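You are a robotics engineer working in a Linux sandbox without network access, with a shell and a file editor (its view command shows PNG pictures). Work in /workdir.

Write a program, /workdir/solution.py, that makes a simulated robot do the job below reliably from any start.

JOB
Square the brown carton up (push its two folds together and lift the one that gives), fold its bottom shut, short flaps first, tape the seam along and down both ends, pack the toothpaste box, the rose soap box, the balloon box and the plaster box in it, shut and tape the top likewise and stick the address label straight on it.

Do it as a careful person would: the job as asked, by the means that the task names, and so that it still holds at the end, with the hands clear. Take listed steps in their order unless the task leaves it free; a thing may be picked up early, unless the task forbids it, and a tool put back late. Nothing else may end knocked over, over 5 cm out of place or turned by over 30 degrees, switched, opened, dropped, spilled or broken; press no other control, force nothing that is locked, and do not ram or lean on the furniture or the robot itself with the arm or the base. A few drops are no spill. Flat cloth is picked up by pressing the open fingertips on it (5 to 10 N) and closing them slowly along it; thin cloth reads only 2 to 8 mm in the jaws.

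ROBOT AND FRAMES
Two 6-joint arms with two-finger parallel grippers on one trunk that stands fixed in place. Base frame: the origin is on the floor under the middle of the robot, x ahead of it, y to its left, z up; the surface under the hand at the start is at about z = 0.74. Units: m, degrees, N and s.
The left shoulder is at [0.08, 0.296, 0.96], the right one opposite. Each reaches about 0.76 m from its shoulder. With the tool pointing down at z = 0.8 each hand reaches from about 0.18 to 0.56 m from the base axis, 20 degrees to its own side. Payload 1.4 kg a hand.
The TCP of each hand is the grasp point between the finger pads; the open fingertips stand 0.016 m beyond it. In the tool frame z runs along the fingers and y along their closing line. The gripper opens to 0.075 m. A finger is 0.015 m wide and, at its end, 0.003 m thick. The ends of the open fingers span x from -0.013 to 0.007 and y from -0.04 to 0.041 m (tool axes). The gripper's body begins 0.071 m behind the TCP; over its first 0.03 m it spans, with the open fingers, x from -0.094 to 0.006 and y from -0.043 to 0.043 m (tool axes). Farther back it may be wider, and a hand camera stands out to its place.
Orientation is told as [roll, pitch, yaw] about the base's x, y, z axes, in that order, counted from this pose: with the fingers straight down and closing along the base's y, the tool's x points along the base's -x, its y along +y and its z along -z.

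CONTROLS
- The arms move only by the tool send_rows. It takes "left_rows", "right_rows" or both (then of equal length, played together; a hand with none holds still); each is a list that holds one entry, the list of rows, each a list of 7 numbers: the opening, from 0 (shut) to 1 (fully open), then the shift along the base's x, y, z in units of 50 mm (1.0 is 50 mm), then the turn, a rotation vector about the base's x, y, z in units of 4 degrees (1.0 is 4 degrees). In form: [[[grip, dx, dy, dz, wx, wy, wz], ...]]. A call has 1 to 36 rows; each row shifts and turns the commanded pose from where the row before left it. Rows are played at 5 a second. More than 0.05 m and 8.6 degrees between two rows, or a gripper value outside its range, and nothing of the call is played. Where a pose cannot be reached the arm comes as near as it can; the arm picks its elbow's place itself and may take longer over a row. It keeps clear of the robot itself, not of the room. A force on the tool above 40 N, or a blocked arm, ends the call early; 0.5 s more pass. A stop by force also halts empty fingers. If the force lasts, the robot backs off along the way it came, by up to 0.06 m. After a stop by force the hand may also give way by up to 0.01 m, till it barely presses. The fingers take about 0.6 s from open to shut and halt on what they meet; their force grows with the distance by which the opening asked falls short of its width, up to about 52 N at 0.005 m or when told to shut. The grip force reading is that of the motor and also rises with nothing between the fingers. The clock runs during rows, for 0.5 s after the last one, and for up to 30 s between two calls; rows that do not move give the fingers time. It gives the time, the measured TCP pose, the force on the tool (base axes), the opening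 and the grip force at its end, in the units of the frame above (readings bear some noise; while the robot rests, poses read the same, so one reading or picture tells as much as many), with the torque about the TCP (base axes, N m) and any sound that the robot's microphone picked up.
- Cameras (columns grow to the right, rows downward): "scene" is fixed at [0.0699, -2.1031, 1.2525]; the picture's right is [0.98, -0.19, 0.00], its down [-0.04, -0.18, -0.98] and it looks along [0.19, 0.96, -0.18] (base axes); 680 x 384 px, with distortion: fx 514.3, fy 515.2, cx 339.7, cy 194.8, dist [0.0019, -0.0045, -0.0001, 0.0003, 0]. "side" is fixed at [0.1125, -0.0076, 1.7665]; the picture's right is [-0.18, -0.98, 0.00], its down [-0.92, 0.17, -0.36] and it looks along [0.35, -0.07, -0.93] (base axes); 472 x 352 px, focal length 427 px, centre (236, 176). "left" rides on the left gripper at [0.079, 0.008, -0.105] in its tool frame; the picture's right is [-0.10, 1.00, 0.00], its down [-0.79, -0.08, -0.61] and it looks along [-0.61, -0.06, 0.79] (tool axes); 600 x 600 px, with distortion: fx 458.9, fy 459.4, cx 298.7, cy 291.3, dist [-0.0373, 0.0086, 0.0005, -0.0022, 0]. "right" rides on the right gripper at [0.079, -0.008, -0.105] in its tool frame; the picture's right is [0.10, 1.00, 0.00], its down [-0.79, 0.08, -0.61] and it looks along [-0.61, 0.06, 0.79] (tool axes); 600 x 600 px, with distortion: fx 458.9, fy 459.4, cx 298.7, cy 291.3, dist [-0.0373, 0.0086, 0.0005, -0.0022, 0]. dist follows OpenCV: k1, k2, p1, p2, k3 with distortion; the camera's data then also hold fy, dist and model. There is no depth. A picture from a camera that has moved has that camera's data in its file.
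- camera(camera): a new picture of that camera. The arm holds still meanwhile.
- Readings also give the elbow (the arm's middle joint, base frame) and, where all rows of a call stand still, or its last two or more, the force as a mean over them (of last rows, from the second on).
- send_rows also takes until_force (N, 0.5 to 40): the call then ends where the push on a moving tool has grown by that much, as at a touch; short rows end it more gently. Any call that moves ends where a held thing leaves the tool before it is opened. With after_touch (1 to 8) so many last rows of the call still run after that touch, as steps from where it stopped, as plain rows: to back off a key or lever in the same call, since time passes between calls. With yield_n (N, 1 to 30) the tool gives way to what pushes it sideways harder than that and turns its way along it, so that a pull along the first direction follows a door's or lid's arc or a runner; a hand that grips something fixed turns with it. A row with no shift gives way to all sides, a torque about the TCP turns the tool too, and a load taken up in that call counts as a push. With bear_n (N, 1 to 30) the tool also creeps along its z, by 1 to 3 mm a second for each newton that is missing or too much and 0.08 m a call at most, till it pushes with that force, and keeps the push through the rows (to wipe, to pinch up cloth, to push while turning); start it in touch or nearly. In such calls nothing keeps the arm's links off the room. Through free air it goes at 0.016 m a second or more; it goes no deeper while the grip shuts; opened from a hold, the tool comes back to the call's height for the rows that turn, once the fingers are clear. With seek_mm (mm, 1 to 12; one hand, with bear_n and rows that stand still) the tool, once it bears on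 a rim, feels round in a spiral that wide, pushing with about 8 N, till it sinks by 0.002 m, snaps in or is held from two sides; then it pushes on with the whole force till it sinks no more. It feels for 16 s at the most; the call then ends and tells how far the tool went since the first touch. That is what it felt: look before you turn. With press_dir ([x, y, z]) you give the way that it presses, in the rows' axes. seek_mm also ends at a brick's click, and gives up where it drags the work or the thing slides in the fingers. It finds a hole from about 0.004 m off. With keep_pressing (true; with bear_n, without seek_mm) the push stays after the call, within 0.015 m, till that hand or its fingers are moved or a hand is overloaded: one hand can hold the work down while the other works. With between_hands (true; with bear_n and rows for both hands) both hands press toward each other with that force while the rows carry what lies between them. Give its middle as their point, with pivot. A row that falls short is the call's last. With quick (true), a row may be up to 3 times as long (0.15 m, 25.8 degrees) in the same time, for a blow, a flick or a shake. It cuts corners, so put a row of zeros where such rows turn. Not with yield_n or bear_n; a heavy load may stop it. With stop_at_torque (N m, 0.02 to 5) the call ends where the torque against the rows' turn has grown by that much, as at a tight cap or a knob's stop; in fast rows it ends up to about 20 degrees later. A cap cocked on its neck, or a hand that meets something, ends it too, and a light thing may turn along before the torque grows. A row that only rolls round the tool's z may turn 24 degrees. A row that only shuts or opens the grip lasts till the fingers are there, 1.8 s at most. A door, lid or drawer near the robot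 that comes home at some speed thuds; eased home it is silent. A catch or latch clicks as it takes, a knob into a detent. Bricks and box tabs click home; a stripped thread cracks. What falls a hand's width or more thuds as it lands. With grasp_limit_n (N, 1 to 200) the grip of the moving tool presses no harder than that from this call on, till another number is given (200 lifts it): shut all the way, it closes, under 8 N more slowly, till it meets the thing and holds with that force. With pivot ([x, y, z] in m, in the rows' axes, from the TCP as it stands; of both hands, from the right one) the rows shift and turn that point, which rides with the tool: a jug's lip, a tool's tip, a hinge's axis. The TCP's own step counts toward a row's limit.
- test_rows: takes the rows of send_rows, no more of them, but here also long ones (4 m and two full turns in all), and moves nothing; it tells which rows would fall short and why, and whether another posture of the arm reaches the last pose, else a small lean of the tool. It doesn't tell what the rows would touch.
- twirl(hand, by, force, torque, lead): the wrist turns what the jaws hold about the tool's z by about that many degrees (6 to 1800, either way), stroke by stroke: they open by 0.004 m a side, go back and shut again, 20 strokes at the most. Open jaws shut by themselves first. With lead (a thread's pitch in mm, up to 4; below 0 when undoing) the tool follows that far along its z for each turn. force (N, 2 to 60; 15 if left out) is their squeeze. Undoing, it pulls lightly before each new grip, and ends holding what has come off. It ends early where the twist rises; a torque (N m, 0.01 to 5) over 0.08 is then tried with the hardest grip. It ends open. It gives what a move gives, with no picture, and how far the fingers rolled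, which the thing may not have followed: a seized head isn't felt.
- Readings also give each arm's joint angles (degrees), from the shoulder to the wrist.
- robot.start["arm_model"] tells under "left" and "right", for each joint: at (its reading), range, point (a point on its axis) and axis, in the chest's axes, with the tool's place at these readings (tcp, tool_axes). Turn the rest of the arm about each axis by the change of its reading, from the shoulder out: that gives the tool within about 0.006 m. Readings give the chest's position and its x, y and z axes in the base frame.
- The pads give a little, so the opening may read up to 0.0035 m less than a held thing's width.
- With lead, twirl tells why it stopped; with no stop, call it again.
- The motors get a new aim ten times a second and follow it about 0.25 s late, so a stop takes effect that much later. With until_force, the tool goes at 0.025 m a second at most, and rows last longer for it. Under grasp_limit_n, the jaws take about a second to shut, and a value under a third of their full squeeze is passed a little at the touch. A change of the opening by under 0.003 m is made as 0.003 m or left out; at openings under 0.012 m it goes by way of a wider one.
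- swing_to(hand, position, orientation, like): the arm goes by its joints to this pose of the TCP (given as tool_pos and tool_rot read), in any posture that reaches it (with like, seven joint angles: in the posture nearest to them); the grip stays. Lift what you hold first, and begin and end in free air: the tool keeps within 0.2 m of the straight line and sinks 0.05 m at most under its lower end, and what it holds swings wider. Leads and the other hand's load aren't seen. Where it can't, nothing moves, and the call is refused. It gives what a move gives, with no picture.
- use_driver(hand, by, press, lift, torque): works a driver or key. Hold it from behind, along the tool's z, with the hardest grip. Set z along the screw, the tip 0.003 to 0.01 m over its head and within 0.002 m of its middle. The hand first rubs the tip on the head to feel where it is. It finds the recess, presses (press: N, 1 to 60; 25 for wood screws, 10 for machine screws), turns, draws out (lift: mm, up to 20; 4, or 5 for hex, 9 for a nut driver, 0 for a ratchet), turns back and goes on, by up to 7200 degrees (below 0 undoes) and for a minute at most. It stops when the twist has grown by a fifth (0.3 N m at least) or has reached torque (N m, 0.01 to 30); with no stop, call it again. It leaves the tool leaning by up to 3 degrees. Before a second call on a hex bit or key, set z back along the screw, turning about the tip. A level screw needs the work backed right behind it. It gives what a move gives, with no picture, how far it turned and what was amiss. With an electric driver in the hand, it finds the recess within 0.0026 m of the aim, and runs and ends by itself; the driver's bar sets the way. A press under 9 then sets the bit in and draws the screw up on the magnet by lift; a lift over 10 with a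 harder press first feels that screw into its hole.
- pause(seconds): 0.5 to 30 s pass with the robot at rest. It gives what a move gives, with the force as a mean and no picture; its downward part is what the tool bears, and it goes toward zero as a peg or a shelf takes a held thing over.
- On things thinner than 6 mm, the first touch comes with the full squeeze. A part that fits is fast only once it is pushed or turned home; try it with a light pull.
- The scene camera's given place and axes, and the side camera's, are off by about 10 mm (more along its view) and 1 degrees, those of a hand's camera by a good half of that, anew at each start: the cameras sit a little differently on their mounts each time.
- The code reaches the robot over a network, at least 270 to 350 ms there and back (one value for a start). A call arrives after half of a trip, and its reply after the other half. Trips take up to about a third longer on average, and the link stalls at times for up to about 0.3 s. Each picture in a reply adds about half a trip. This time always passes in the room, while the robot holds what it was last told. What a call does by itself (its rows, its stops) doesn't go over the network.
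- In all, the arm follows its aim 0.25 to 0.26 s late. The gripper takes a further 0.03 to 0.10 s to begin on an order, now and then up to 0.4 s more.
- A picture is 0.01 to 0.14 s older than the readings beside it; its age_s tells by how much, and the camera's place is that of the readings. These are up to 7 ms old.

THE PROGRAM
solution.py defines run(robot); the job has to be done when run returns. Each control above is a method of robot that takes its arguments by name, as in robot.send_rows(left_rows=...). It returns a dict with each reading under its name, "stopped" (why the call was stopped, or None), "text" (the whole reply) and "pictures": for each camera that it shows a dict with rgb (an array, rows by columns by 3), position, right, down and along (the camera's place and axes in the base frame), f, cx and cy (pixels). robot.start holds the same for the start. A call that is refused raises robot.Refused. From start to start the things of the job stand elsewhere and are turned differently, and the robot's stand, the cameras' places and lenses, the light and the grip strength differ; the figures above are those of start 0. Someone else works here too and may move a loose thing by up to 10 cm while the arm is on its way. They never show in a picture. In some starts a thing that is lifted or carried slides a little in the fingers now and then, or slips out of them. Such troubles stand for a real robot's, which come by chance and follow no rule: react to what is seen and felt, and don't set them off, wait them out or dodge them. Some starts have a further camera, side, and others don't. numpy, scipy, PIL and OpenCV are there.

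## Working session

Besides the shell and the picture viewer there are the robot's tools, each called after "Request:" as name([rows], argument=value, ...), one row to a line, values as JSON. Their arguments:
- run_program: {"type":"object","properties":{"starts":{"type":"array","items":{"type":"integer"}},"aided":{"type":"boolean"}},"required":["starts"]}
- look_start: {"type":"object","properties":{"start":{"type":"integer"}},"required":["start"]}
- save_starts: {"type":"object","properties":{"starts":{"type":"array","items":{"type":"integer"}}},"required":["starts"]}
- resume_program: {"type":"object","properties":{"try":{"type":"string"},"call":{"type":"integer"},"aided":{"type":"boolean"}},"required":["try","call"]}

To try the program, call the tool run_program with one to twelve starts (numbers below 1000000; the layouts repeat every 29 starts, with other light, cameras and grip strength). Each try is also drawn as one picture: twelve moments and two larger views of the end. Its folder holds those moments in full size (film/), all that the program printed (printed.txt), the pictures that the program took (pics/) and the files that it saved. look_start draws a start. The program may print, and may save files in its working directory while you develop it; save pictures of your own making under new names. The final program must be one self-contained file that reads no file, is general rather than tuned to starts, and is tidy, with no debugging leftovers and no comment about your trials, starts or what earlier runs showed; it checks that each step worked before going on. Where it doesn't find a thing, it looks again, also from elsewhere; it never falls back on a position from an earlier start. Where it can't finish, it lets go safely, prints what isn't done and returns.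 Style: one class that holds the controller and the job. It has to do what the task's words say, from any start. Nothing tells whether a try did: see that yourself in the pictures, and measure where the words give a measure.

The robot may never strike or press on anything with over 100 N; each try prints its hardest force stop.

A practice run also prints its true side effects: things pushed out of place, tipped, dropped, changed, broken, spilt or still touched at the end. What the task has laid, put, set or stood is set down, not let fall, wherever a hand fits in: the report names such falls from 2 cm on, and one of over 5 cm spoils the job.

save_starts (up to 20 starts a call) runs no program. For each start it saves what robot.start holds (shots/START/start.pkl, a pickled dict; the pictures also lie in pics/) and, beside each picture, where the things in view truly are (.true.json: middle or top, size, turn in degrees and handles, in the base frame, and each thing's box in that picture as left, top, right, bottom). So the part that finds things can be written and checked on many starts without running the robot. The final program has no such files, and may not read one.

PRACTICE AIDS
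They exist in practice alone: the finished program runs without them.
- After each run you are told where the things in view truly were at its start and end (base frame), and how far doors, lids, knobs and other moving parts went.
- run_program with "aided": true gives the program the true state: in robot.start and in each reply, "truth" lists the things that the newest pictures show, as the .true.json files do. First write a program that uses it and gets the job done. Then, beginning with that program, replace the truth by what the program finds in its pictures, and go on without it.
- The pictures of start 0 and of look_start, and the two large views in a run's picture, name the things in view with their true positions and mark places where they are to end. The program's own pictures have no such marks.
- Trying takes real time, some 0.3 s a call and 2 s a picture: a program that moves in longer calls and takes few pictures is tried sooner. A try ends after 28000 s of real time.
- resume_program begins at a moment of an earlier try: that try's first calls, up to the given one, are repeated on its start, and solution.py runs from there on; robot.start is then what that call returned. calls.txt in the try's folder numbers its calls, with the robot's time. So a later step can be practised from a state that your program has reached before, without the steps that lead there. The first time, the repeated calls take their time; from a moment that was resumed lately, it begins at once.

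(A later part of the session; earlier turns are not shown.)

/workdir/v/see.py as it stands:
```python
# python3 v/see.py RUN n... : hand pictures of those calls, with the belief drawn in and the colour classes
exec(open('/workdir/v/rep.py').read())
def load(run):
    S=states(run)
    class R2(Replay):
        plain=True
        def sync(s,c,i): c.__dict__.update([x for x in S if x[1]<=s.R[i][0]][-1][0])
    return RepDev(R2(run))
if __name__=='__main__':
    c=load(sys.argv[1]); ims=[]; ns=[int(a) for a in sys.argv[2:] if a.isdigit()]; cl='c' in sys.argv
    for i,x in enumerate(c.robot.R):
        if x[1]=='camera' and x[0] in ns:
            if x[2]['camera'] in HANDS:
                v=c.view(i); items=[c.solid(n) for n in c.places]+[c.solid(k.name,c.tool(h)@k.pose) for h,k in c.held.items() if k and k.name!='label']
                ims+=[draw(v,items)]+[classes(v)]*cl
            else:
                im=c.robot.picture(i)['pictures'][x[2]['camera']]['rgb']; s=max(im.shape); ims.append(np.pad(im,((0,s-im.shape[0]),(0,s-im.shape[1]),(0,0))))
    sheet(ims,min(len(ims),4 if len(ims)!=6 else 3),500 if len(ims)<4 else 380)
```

```bash
cd /workdir && for k in 1 2 4 5 7; do echo "-- $k"; grep -E "roll \[ ?(14[35]|150|13[56]|160) |gauge| tape (left|right)" runs/081_start$k/log.txt | cut -c1-120 | head -24; done
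```

```text
-- 1
   #178 gauge [ 0 -1 -1] [-0.1 -2.1 -0.3] sd [1.7 2.5 1.1] [1.2 0.7 1.3] 46
   #205 roll [145  12] miss [  1  31 -33] [ 0 -2 -4] rip true [  4 173 -22] C[ 8 -9]-3.8
   #207 roll [150  -8] miss [-4  6  0] [-1 -3 -4] true [ -3 153 -11] C[ 8 -9]-3.8
   #210 gauge [-4  0  2] [ 0.7  3.3 -0.2] sd [1.  2.3 1.8] [1.1 1.1 1.1] 43
   #213 roll [143  -8] miss [-3  7 -1] [ 2  4 -5] true [ -2 156 -16] C[10  2]-0.6
   #215 roll [136  -8] miss [-10  -6   5] [ 0  4 -4] rip true [ -7 136  -9] C[10  2]-0.6
   #217 roll [136 -34] miss [-2 -6  8] [-1  0 -3] rip true [  0 137 -32] C[10  2]-0.6
   #219 roll [136 -58] miss [ 1 -8  8] [-1 10 -3] rip true [  3 135 -54] C[10  2]-0.6
   #221 roll [160 -55] miss [9 6 1] [-1 -4 -4] true [ 12 169 -58] C[10  2]-0.6
   #241 tape left [118 120 123 124 125 118 159 154]
   #243 tape right [112 115 118 119 119 116  75  65]
   #295 gauge [-2  0  3] [-0.2 -0.2  0. ] sd [2.4 0.2 1.2] [1.3 0.9 0.3] 33
   #316 gauge [0 1 1] [ 0.2  0.3 -0.5] sd [0.4 0.3 0.5] [1.  1.  0.5] 40
   #337 gauge [0 0 2] [ 0.1 -0.5  0.4] sd [0.3 0.2 0.7] [0.8 0.9 0.5] 29
   #368 gauge [0 2 1] [-0.  -0.4 -0.4] sd [0.3 0.4 0.5] [1.  0.9 0.6] 36
   #444 gauge [ 0  0 -1] [-0.2  1.4  0.1] sd [7.8 3.  3.9] [1.4 1.8 1.4] 9
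   #471 roll [145  12] miss [  4  45 -62] [-1 -3 -4] true [-157  175  -16] C[-37 -12]4.5
   #473 roll [150  -8] miss [ 22   8 -25] [ 0  0 -4] true [-139  149  -14] C[-37 -12]4.5
   #500 tape left [101  89  56  53  15 -20  -3   0]
   #532 tape left [-198 -183    7   17    8  -20    0    0]
   #574 tape left [ 75  72   1   9  16 -21   2   6]
-- 2
   #178 gauge [-3  0  2] [-0.3 -1.1 -0.6] sd [0.4 1.4 0.8] [1.  0.5 1.1] 80
   #205 roll [145  12] miss [  1  24 -29] [-1 -2 -4] rip true [ 10 172 -20] C[1 4]-3.6
   #207 roll [150  -8] miss [-3  0  1] [ 1  0 -4] true [  2 151 -12] C[1 4]-3.6
   #210 gauge [4 0 2] [ 1.1  1.  -0. ] sd [1.5 2.1 2.1] [0.9 1.5 1.1] 44
   #213 roll [143  -8] miss [-3 -1  0] [ 2  5 -4] true [ -4 143 -10] C[2 0]-0.0
   #215 roll [136  -8] miss [-3 -4  0] [ 0 10 -4] rip true [ -4 136 -11] C[2 0]-0.0
   #217 roll [136 -34] miss [-1 -4  6] [ 0 10 -2] rip true [ -2 137 -32] C[2 0]-0.0
   #219 roll [136 -58] miss [ 1 -6 10] [ 0 11 -2] rip true [ -1 136 -51] C[2 0]-0.0
   #221 roll [160 -55] miss [3 0 2] [-1 -4 -4] true [  2 162 -57] C[2 0]-0.0
   #238 tape left [ 98 103 107 106 111 114 151 141]
   #240 tape right [119 118 120 124 126 128  97  93]
   #288 gauge [-2 -1  2] [-0.  -1.2  0.2] sd [5.2 0.4 2.6] [1.5 1.9 0.5] 17
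   #378 gauge [-2  1  4] [ 0.   0.4 -0.5] sd [0.3 0.2 0.8] [0.9 0.8 0.4] 34
   #399 gauge [ 1 -2  4] [-0.  -0.2  0.5] sd [0.3 0.2 0.6] [0.7 0.7 0.4] 35
   #419 gauge [-1  2  2] [-0.  -1.   0.1] sd [0.3 0.4 0.7] [1.1 1.1 0.6] 29
   #489 gauge [-7 -1  4] [-0.2 -0.5 -0.2] sd [0.7 2.4 0.9] [1.3 0.5 1.2] 45
   #516 roll [145  12] miss [  2  30 -34] [-2 -6 -3] rip true [-11 169 -23] C[1 0]3.2
   #518 roll [150  -8] miss [-4  7 -3] [ 1  2 -5] true [-17 148 -12] C[1 0]3.2
   #521 gauge [ 6 -2  0] [ 0.9  0.2 -0.9] sd [0.9 2.  2.1] [0.9 1.2 1. ] 70
   #524 roll [143  -8] miss [ 1  7 -2] [-1 -4 -2] true [  0 151 -14] C[4 0]-0.2
   #526 roll [136  -8] miss [-10  -3  -1] [ 1  8 -5] rip true [-12 137 -14] C[4 0]-0.2
   #528 roll [136 -34] miss [-4 -4  3] [ 2  7 -4] rip true [ -5 137 -36] C[4 0]-0.2
   #530 roll [136 -58] miss [ 0 -5  4] [ 0  9 -5] rip, snap, rip true [ -2 135 -58] C[4 0]-0.2
   #532 roll [160 -55] miss [12  7 -3] [-1 -3 -4] true [ 12 168 -62] C[4 0]-0.2
-- 4
   #251 gauge [-8  2  0] [ 0.1 -0.6 -0.6] sd [0.7 1.9 0.7] [1.1 0.5 1.1] 80
   #278 roll [145  12] miss [  2  31 -33] [-1 -5 -5] rip true [  8 169 -22] C[ 1 -2]-3.6
   #280 roll [150  -8] miss [-3  5 -4] [-2 -5 -4] true [  1 148 -11] C[ 1 -2]-3.6
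   #283 gauge [ 7  1 -1] [0.5 0.1 0.2] sd [1.2 2.4 1.9] [0.8 1.4 1.3] 44
   #286 roll [143  -8] miss [-4  5 -3] [-2 -3 -3] true [  0 152  -8] C[2 2]-2.3
   #288 roll [136  -8] miss [-10  -8   7] [ 0  1 -2] rip true [-10 132   3] C[2 3]-1.9
   #290 roll [136 -34] miss [ -5 -13  34] [-4  7  1] true [ -6 132   3] C[-3  3]-4.2
   #292 roll [136 -58] miss [ 11 -15  54] [-3 11  6] true [ -6 131   6] C[-4  2]-3.6
   #294 roll [160 -55] miss [ 5  5 -2] [-1 -3 -4] true [ -1 167 -55] C[-4  2]-3.6
   #312 tape left [102 106 108 110 113 116 157   0]
   #324 gauge [-7 -1  1] [ 0.7 -4.5 -0.8] sd [0.8 2.3 0.7] [0.4 0.4 1.2] 156
   #351 roll [145  12] miss [  4  28 -27] [-2 -4 -4] rip true [ 14 170 -21] C[4 0]-4.5
   #353 roll [150  -8] miss [-6  2  3] [-2 -6 -4] true [  2 148 -10] C[4 0]-4.5
   #356 gauge [ 7  2 -5] [0.7 0.2 0.4] sd [0.8 2.1 2.6] [0.9 1.5 1.1] 63
   #359 roll [143  -8] miss [-4  1  4] [ 0 -2 -4] true [ -9 147  -5] C[ 0 -1]-0.2
   #361 roll [136  -8] miss [-7 -9 14] [ 0  3 -3] rip true [-18 121  12] C[ 0 -1]-0.2
   #363 roll [136 -34] miss [-17 -33  46] [0 3 0] true [-21 105  11] C[ 0 -1]-0.2
   #396 tape left [137 139 136 137 135 128  89  -2]
   #421 gauge [-6  2  0] [ 0.3 -1.1 -0.8] sd [0.5 1.5 0.7] [0.7 0.4 1.1] 95
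   #448 roll [145  12] miss [  3  28 -33] [-3 -5 -5] rip true [  7 171 -21] C[1 1]-3.7
   #450 roll [150  -8] miss [-5  4 -3] [ 0  0 -4] true [ -2 151 -10] C[1 1]-3.7
   #453 gauge [ 4  1 -2] [0.8 1.3 0.1] sd [1.2 2.4 1.7] [0.7 1.2 1.3] 48
   #456 roll [143  -8] miss [-3  3 -1] [ 2  4 -4] true [ -6 150  -9] C[1 3]0.0
   #458 roll [136  -8] miss [ -9 -11  10] [-2  1 -4] rip true [-13 131   5] C[1 4]0.0
-- 5
   #176 gauge [-9  1  0] [ 0.  -0.9 -0.8] sd [0.6 1.8 0.7] [1.2 0.5 1.1] 67
   #203 roll [145  12] miss [  2  31 -33] [ 0  1 -5] rip true [  7 166 -25] C[ 4 -4]-4.2
   #205 roll [150  -8] miss [-5  7 -3] [ 1  5 -5] true [ -3 145 -12] C[ 4 -4]-4.2
   #208 gauge [ 9  0 -2] [0.9 0.8 0.2] sd [0.9 2.  1.8] [0.7 1.2 1.2] 57
   #211 roll [143  -8] miss [-4  7 -1] [-1 -2 -4] true [ -8 151  -6] C[3 0]-0.3
   #213 roll [136  -8] miss [-19 -16  15] [-2 -4 -4] rip true [-24 123  10] C[3 0]-0.1
   #215 roll [136 -34] miss [ -8 -28  40] [-2 -5  2] true [-14 110  12] C[3 0]-0.1
   #217 roll [136 -58] miss [ -4 -42  62] [0 2 4] rip true [-8 97 11] C[3 0]-0.1
   #219 roll [160 -55] miss [24  5  0] [ 1  3 -4] rip true [ 19 168 -54] C[3 0]-0.1
   #237 tape left [ 90  89  91  95 106 125 124  26]
   #239 tape right [110 111 110 114 118 114  96  91]
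   #306 gauge [-3  0  3] [-0.1  0.5 -0.2] sd [2.2 0.2 1.1] [1.2 0.8 0.3] 29
   #327 gauge [-2 -1  1] [ 0.2  0.4 -0.2] sd [0.3 0.2 0.5] [1.  0.8 0.4] 35
   #349 gauge [-1  0  3] [-0.2 -0.7  0.3] sd [0.4 0.3 1.1] [0.9 1.1 0.4] 37
   #379 gauge [-1  0  5] [ 0.6 -0.4 -0.1] sd [0.4 0.2 0.7] [0.9 0.7 0.4] 35
   #453 gauge [-7  1  0] [-0.1 -1.2 -0.8] sd [0.4 1.3 0.8] [1.1 0.5 1.2] 82
   #480 roll [145  12] miss [ -1  28 -32] [-1 -4 -2] rip true [-14 171 -23] C[ 5 -2]2.2
   #482 roll [150  -8] miss [-4  7 -4] [-2 -3 -2] true [-17 151 -12] C[ 5 -2]2.2
   #485 gauge [3 1 0] [ 2.1 -0.5  0.9] sd [1.6 2.8 0.7] [0.5 0.4 1.2] 136
   #488 roll [143  -8] miss [-2  5 -6] [ 0 -2 -4] true [-17 150 -10] C[5 0]1.6
   #490 roll [136  -8] miss [-18 -18  14] [-1 -1 -2] true [-36 119  12] C[5 1]2.2
   #492 roll [136 -34] miss [-12 -32  38] [-2 -5  2] true [-29 107  11] C[5 1]2.2
   #494 roll [136 -58] miss [ -5 -45  60] [2 5 3] true [-21  93  10] C[5 1]2.2
   #496 roll [160 -55] miss [24  4 -1] [-1 -4 -3] true [  4 167 -50] C[5 1]2.2
-- 7
   #176 gauge [-6 -2  0] [ 0.  -4.  -0.8] sd [0.7 2.  0.8] [1.1 0.5 1.1] 67
   #203 roll [145  12] miss [  5  40 -31] [-1 -4 -5] rip true [ 18 175 -23] C[-5  0]-3.7
   #205 roll [150  -8] miss [-6 13 -1] [ 1  4 -5] true [  5 151 -12] C[-5  0]-3.7
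   #208 gauge [8 2 2] [1.3 0.3 0.9] sd [1.  2.5 0.5] [0.3 0.3 1.4] 104
   #211 roll [143  -8] miss [-3 11  0] [ 1  1 -6] true [ -8 153  -4] C[-10   4]0.5
   #213 roll [136  -8] miss [-23 -13  16] [ 1  3 -4] true [-29 126  11] C[-10   4]0.5
   #215 roll [136 -34] miss [ -9 -19  39] [-1  1  0] true [-16 119  10] C[-12   3]0.5
   #217 roll [136 -58] miss [ -6 -36  63] [2 4 2] true [-15 102  12] C[-12   3]0.5
   #219 roll [160 -55] miss [25 12  3] [ 0  0 -4] true [ 18 173 -49] C[-12   4]0.5
   #237 tape left [75 71 65 59 54 53  0  1]
   #268 tape left [106 110 113 116 117 119  -2  -3]
   #300 tape left [120 123 123 122 123 124   2   0]
   #332 tape left [104 108 110 112 113 115   0  -2]
```

```bash
cd /workdir && cat tmp/q5.py; grep -nE "Trying|STOP|>> |!!" runs/081_start4/log.txt | cut -c1-220 | head -8; grep -nE "Trying|STOP|>> |!!" runs/081_start1/log.txt | cut -c1-220 | head -14; sed -n 1,60p runs/081_start8/log.txt | cut -c1-150 | grep -vE "confirm|drag" | sed -n 8,34p
```

```text
exec(open('/workdir/v/see.py').read().split("if __name__")[0])
c=load(sys.argv[1]); h=sys.argv[2]; a,b=map(int,sys.argv[3:5])
for i,(n,m,kw,r) in enumerate(c.robot.R):
    if a<=n<=b and m=='send_rows' and h+'_rows' in kw:
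        c.robot.sync(c,i); c.reading=r; print(n,len(kw[h+'_rows'][0]),c.motors(h).round().astype(int),(c.joints(h,c.tool(h))-c.offsets[h]).round().astype(int),mm(c.tool(h)[:3,3]))
3:   >> #39 left hand out of reach, approached as far as the arm can: row 2 (row 2: the arm would meet the robot's body; short by 0.011 m and 1.0 degrees)
4:Trying to find the things: an arm cannot get there.
37:   !! #190 reach left -12 [ 515   -2 1010] [ 21  63  14  80  32 -53]
119:   >> #365 right hand out of reach, approached as far as the arm can: row 2 (row 2: the arm would meet the other arm; short by 0.004 m and 1.0 degrees)
120:Trying to tape the bottom: an arm cannot get there.
122:   >> #370 left hand out of reach, approached as far as the arm can: row 1 (row 1: the arm would meet the other arm; short by 0.012 m and 3.0 degrees)
123:Trying to get the hands clear: an arm cannot get there.
125:   >> #375 left hand out of reach, approached as far as the arm can: row 2 (row 2: the arm would meet the other arm; short by 0.013 m and 0.0 degrees)
33:   !! #117 reach left -12 [ 517   12 1027] [ 19  61  14  84  32 -56]
84:   STOP #227 stopped in row 25 (right hand): the held thing left the tool; the commanded pose is now the measured one
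85:Trying to tape the bottom: stopped in row 25 (right hand): the held thing left the tool; the commanded pose is now the measured one.
87:   !! #232 reach right -12 [ 627  -39 1248] [ 38  54  14  15 140 -29]
117:   !! #319 reach left -5 [374   0 929] [ 49  54  40  90  93 -41]
118:   !! #322 reach left -23 [374   0 973] [ 49  62  14 108  93 -41]
131:   !! #374 reach right -7 [400 -14 970] [ 43  51  33  93  86 -47]
160:   !! #437 reach right -12 [ 687 -308  817] [ -4  81  14  69  90 105]
161:   !! #438 reach right -12 [ 688 -308  798] [ -5  83  14  84  90 102]
162:   !! #439 reach right -12 [ 688 -308  762] [ -5  86  14  80  90 102]
163:   !! #440 reach right -12 [ 688 -308  777] [ -5  85  14  82  90 102]
184:Trying to tape the top: the carton has been moved.
186:   !! #480 reach left -10 [ 372  110 1213] [ 50  13  48  96 118 -95]
187:   !! #485 reach right -12 [ 686 -305  819] [ -4  81  14  65  89 105]
   #70 carton [456 -66] 9 err [0 1]0.4 sd 0.3 0.1 n 365 ev 1.00
     form 88 [0 0 0 0] bbf:0 fbf:0 ftf:0 lbf:0 ltf:0 rbf:-0 rw:2
   #74 carton [456 -68] 8 err [ 0 -1]0.1 sd 0.3 0.1 n 163 ev 1.00
   #87 carton [441 -56] -1 err [ 0 -1]-0.1 sd 0.3 0.1 n 320 ev 1.00
     form 88 [0 0 0 0] bbf:1 fbf:0 ftf:0 lbf:0 ltf:0 rbf:-0 rw:2
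   #91 carton [442 -56] -1 err [ 1 -1]-0.4 sd 0.5 0.2 n 85 ev 1.00
   #97 closed in l tip[432 162 742] F[-1 14 16] w1 r tip[ 429 -245  746] F[ 1 -3  1] w0 
   #98 squeezed l tip[432 155 742] F[ 0 29 14] w0 r tip[ 427 -241  747] F[ -1 -21   1] w0 
   #99 rise l tip[433 160 742] F[-2 10 10] w0 r tip[ 428 -218  839] F[-1 -5  0] w0 rw:35
   #106 over l tip[434 117 901] F[ 1  0 -1] w0 r tip[ 429 -143  847] F[-2 -1  0] w0 rw:131
   #113 carton [ 446 -117] 1 err [1 2]0.6 sd 0.5 0.2 n 299 ev 1.00
     form 7 [-2  0  4  0] bbf:1 btf:0 fbf:0 lbf:0 rbf:-0 rtf:-0 rw:83
== 3 stand it on end #113 t281
   #117 carton [ 446 -119] 0 err [1 0]0.2 sd 0.3 0.1 n 306 ev 1.00
     form 8 [ 0  1 -2 -1] bbf:1 btf:0 lbf:0 ltf:0 rbf:-0 rtf:-0 rw:83
   #120 carton [ 446 -121] 2 err [ 1 -2]1.5 sd 13.2 0.4 n 42 ev 1.00
   !! #122 reach left -12 [ 515  -79 1014] [ 29  63  14  65  39 -44]
   #123 stood l tip[548 -98 992] F[-2  0  2] w3 r tip[ 334 -428 1048] F[ 0 -1  0] w75 bbf:-0 btf:1 fbf:0 i:[457 -98 927]y-87tNone lbf:0 ltf:0 rbf:-0
   !! #124 reach left -12 [550 -81 993] [ 27  67  14  68  35 -44]
   !! #125 reach left -12 [ 552  -66 1010] [ 26  65  14  71  35 -46]
== 4 fold the bottom shut #126 t319
   #130 carton [ 456 -119] 3 err [4 1]0.4 sd 0.3 0.1 n 399 ev 1.00
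     form 13 [-2 -3 -1 -1] bbf:-1 fbf:0 ftf:1 lbf:0 rbf:-0 rtf:0 rw:78
   #133 carton [ 454 -117] 3 err [2 2]0.5 sd 1.4 0.1 n 103 ev 1.00
   #142 carton [ 453 -110] -1 err [1 0]0.1 sd 0.3 0.1 n 434 ev 1.00
     form 13 [-3 -3  0 -2] bbf:-1 fbf:-1 ftf:1 lbf:0 ltf:0 rbf:-0 rw:77
   #146 carton [ 453 -109] -1 err [1 1]0.2 sd 0.9 0.1 n 192 ev 1.00
```

```bash
cd /workdir && python3 tmp/q5.py 081_start4 left 30 40; grep -nE "Trying|STOP|>> " runs/081_start1/log.txt | cut -c1-200 | sed -n 5,9p; python3 tmp/q5.py 081_start1 right 512 518; python3 tmp/q5.py 081_start8 right 99 108; grep -h "over l tip" runs/08[01]_start*/log.txt | cut -c1-140; grep -h -A3 "over l tip" runs/08[01]_start*/log.txt | grep form | sed 's/\[.*\].*rw/rw/' | tr '\n' ' '
```

```text
31 8 [-46  23  93  78  40  80] [-46  23  94  78  41  80] [ 396  427 1005]
33 8 [-90  37 117  78  39  62] [-90  37 117  78  39  62] [218 507 899]
39 5 [-77  30 128  59  31  70] [-77  30 128  59  31  70] [270 467 891]
201:Trying to tape the top: an arm cannot get there.
227:Trying to tape the top: the tape gun cannot be gripped.
251:Trying to tape the top: the carton has been moved.
514 9 [ -8  42  55  65  66 -26] [ -8  42  56  65  66 -26] [ 551 -322  953]
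517 7 [ -6  71  19  67  65 -49] [ -6  71  19  67  65 -49] [ 649 -323  880]
99 15 [ 11  23 105  38  90  10] [ 11  24 105  38  90  10] [ 424 -219  855]
101 12 [23 25 89 53 98 20] [23 25 90 53 98 20] [ 426 -154  909]
103 25 [ 23  28  87  62 125  16] [ 23  29  87  62 125  16] [ 428 -234  924]
105 13 [ 33  43  75  65 120  29] [ 33  44  76  65 120  29] [ 425 -135  861]
108 25 [ -6  18 101  46  90  -7] [ -6  19 101  46  90  -7] [ 423 -345  900]
   #101 over l tip[439 117 901] F[1 0 0] w0 r tip[ 442 -146  849] F[-1 -2  3] w0 rw:135
   #102 over l tip[446 119 900] F[ 0 -1 -1] w0 r tip[ 440 -144  851] F[-1 -3  3] w0 rw:135
   #284 over l tip[442 117 900] F[ 0  0 -1] w0 r tip[ 443 -147  848] F[ 0 -2  3] w0 rw:135
   #116 over l tip[446 119 902] F[0 0 0] w0 r tip[ 441 -147  848] F[-1 -3  3] w0 rw:135
   #257 over l tip[443 117 900] F[0 0 0] w0 r tip[ 443 -146  847] F[-1 -2  2] w0 rw:135
   #122 over l tip[434 115 902] F[0 0 0] w0 r tip[ 432 -148  848] F[ 0 -2  3] w0 rw:135
   #97 over l tip[440 116 902] F[0 0 0] w0 r tip[ 442 -147  850] F[-1 -2  3] w0 rw:135
   #97 over l tip[433 117 901] F[0 0 1] w0 r tip[ 433 -147  850] F[-2 -2  3] w0 rw:135
   #170 over l tip[441 118 898] F[0 0 0] w0 r tip[ 439 -147  850] F[ 0 -2  4] w0 rw:135
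   #96 over l tip[440 117 899] F[0 0 0] w0 r tip[ 438 -145  848] F[ 0 -2  4] w0 rw:135
   #95 over l tip[439 116 901] F[1 1 0] w0 r tip[ 438 -147  849] F[ 1 -1  2] w0 rw:135
   #106 over l tip[434 117 901] F[ 1  0 -1] w0 r tip[ 429 -143  847] F[-2 -1  0] w0 rw:131
     form -1 rw:91      form -1 rw:91      form -1 rw:91      form -1 rw:91      form -1 rw:91      form -1 rw:91      form -1 rw:91      form -1 rw:91      form -1 rw:91      form -1 rw:91      form -1 rw:91      form 7 rw:83 
```

```bash
cd /workdir && cat tmp/pc.py; sed -n 1,40p v/see.py | cut -c1-200; grep -nE "Trying|STOP|tape gun|==" runs/080_start26/log.txt | cut -c1-150 | sed -n 5,24p; for d in runs/080_*; do grep -H "left the tool" $d/log.txt | grep STOP | cut -c1-100; done
```

```text
# python3 tmp/pc.py RUN n... : raw pictures of those calls -> tmp/m.png
import sys; A=sys.argv[1:]
exec(open('/workdir/v/rep.py').read())
R=Replay(A[0]); ims=[]
for i,x in enumerate(R.R):
    if x[1]=='camera' and str(x[0]) in A[1:]:
        h=x[2]['camera']; im=R.picture(i)['pictures'][h]['rgb']; s=max(im.shape); im=np.rot90(im,2) if h in HANDS else im
        ims.append(np.pad(im,((0,s-im.shape[0]),(0,s-im.shape[1]),(0,0))))
sheet(ims,min(len(ims),4 if len(ims)!=6 else 3),500 if len(ims)<4 else 380)
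# python3 v/see.py RUN n... : hand pictures of those calls, with the belief drawn in and the colour classes
exec(open('/workdir/v/rep.py').read())
def load(run):
    S=states(run)
    class R2(Replay):
        plain=True
        def sync(s,c,i): c.__dict__.update([x for x in S if x[1]<=s.R[i][0]][-1][0])
    return RepDev(R2(run))
if __name__=='__main__':
    c=load(sys.argv[1]); ims=[]; ns=[int(a) for a in sys.argv[2:] if a.isdigit()]; cl='c' in sys.argv
    for i,x in enumerate(c.robot.R):
        if x[1]=='camera' and x[0] in ns:
            if x[2]['camera'] in HANDS:
                v=c.view(i); items=[c.solid(n) for n in c.places]+[c.solid(k.name,c.tool(h)@k.pose) for h,k in c.held.items() if k and k.name!='label']
                ims+=[draw(v,items)]+[classes(v)]*cl
            else:
                im=c.robot.picture(i)['pictures'][x[2]['camera']]['rgb']; s=max(im.shape); ims.append(np.pad(im,((0,s-im.shape[0]),(0,s-im.shape[1]),(0,0))))
    sheet(ims,min(len(ims),4 if len(ims)!=6 else 3),500 if len(ims)<4 else 380)
7:   #59 confirm tape gun 0.95 47 [1 1] 1.3
8:== 2 square the carton up #70 t175
23:== 3 stand it on end #123 t297
29:== 4 fold the bottom shut #136 t332
41:== 5 tape the bottom #168 t415
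44:   #174 tape gun [ 366 -578] 40 err [5 2]0.1 sd 0.4 0.3 n 116 ev 0.85
45:   #177 tape gun [ 363 -581] 40 err [ 2 -1]-0.4 sd 0.3 0.3 n 17 ev 1.00
46:   #177 confirm tape gun 0.99 17 [-3 -3] -0.5
51:Trying to tape the bottom: the tape gun has slipped out.
53:   STOP #190 stopped in row 1 (right hand): the held thing left the tool; the commanded pose is now the measured one
54:Trying to tape the bottom: stopped in row 1 (right hand): the held thing left the tool; the commanded pose is now the measured one.
153:Trying to tape the bottom: the carton is not to be seen.
164:   #229 tape gun [ 469 -517] -95 err [-16  72]-41.6 sd 1.2 1.5 n 42 ev 0.21
165:   #229 tape gun [ 483 -516] -116 err [-2 73]-63.4 sd 1.0 1.8 n 53 ev 0.27
166:   #231 tape gun [ 472 -518] -96 err [-13  71]-42.7 sd 1.4 1.8 n 50 ev 0.28
167:   #231 tape gun [ 462 -522] -74 err [-23  67]-20.8 sd 0.5 0.5 n 69 ev 0.39
168:   #233 tape gun [ 469 -516] -96 err [-16  73]-43.1 sd 1.1 1.7 n 100 ev 0.28
169:   #233 tape gun [ 453 -521] -71 err [-32  68]-17.6 sd 0.5 0.4 n 93 ev 0.41
170:   #235 tape gun [ 492 -587] 103 err [7 2]-23.6 sd 0.5 0.5 n 101 ev 0.47
171:   #237 tape gun [ 494 -586] 107 err ? sd 0.4 0.5 n 151 ev 0.44
runs/080_start26/log.txt:   STOP #190 stopped in row 1 (right hand): the held thing left the tool; t
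runs/080_start6/log.txt:   STOP #201 stopped in row 10 (right hand): the held thing left the tool; t
```

```bash
cd /workdir && sed -n 47,56p runs/080_start26/log.txt | cut -c1-170; grep -B6 -A1 "STOP #201" runs/080_start6/log.txt | cut -c1-150; grep -h "Trying" runs/080_*/log.txt | cut -c1-90 | sort | uniq -c; python3 tmp/pc.py 080_start26 231 233 235
```

```text
   #184 carton [ 462 -120] 18 err [3 2]0.4 sd 0.8 0.5 n 87 ev 1.00
   #184 confirm carton 1.00 87 [ 1 -4] -0.0
   #184 carton [ 462 -120] 18 err [3 2]0.4 sd 0.8 0.5 n 87 ev 1.00
   #184 gauge [-8 -1  0] [-0.2 -1.8 -0.9] sd [0.8 2.2 0.9] [1.1 0.6 1.2] 69
Trying to tape the bottom: the tape gun has slipped out.
     check_hold:932<roll:1361<lay_strip:1373<tape_seam:1420<guarded:1691 #187
   STOP #190 stopped in row 1 (right hand): the held thing left the tool; the commanded pose is now the measured one
Trying to tape the bottom: stopped in row 1 (right hand): the held thing left the tool; the commanded pose is now the measured one.
   #195 carton [ 464 -126] 17 err [ 31 -41]-6.6 sd 0.4 0.3 n 194 ev 0.82
   #195 carton [ 455 -130] 22 err [ 21 -45]-1.5 sd 0.4 0.2 n 183 ev 0.85
  cal 2451 [array([-0. ,  0. , -0.5,  0.9,  0.7, -1.7]), array([-0.1,  0.4, -1. ,  0.9, -1. ,  3.2])]
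Trying to find the things: the toothpaste box is not to be seen.
     find:805<survey:899<guarded:1691<<lambda>:1699 #146
  cal 3405 [array([-0.2,  0.6, -0.7,  0.9,  0.7, -1.7]), array([-0.3,  0.3, -0.6,  0.5, -1.3,  2.9])]
   [ 260  800 -540  660] cart labe rose plas tape ball toot
== 1 make room #192 t468
   STOP #201 stopped in row 10 (right hand): the held thing left the tool; the commanded pose is now the measured one
Trying to make room: stopped in row 10 (right hand): the held thing left the tool; the commanded pose is now the measured one.
      3 Trying to find the things: the toothpaste box is not to be seen.
      1 Trying to make room: stopped in row 10 (right hand): the held thing left the tool; the com
      3 Trying to make room: the balloon box cannot be gripped.
      1 Trying to square the carton up: stopped in row 6 (left hand): the force on the tool passed
     20 Trying to tape the bottom: an arm cannot get there.
     12 Trying to tape the bottom: no free way for the right hand.
      1 Trying to tape the bottom: stopped in row 1 (right hand): the held thing left the tool; th
      4 Trying to tape the bottom: the carton has been moved.
      1 Trying to tape the bottom: the carton is not to be seen.
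      1 Trying to tape the bottom: the tape gun has slipped out.
      2 Trying to tape the bottom: the tape gun is not to be seen.
```

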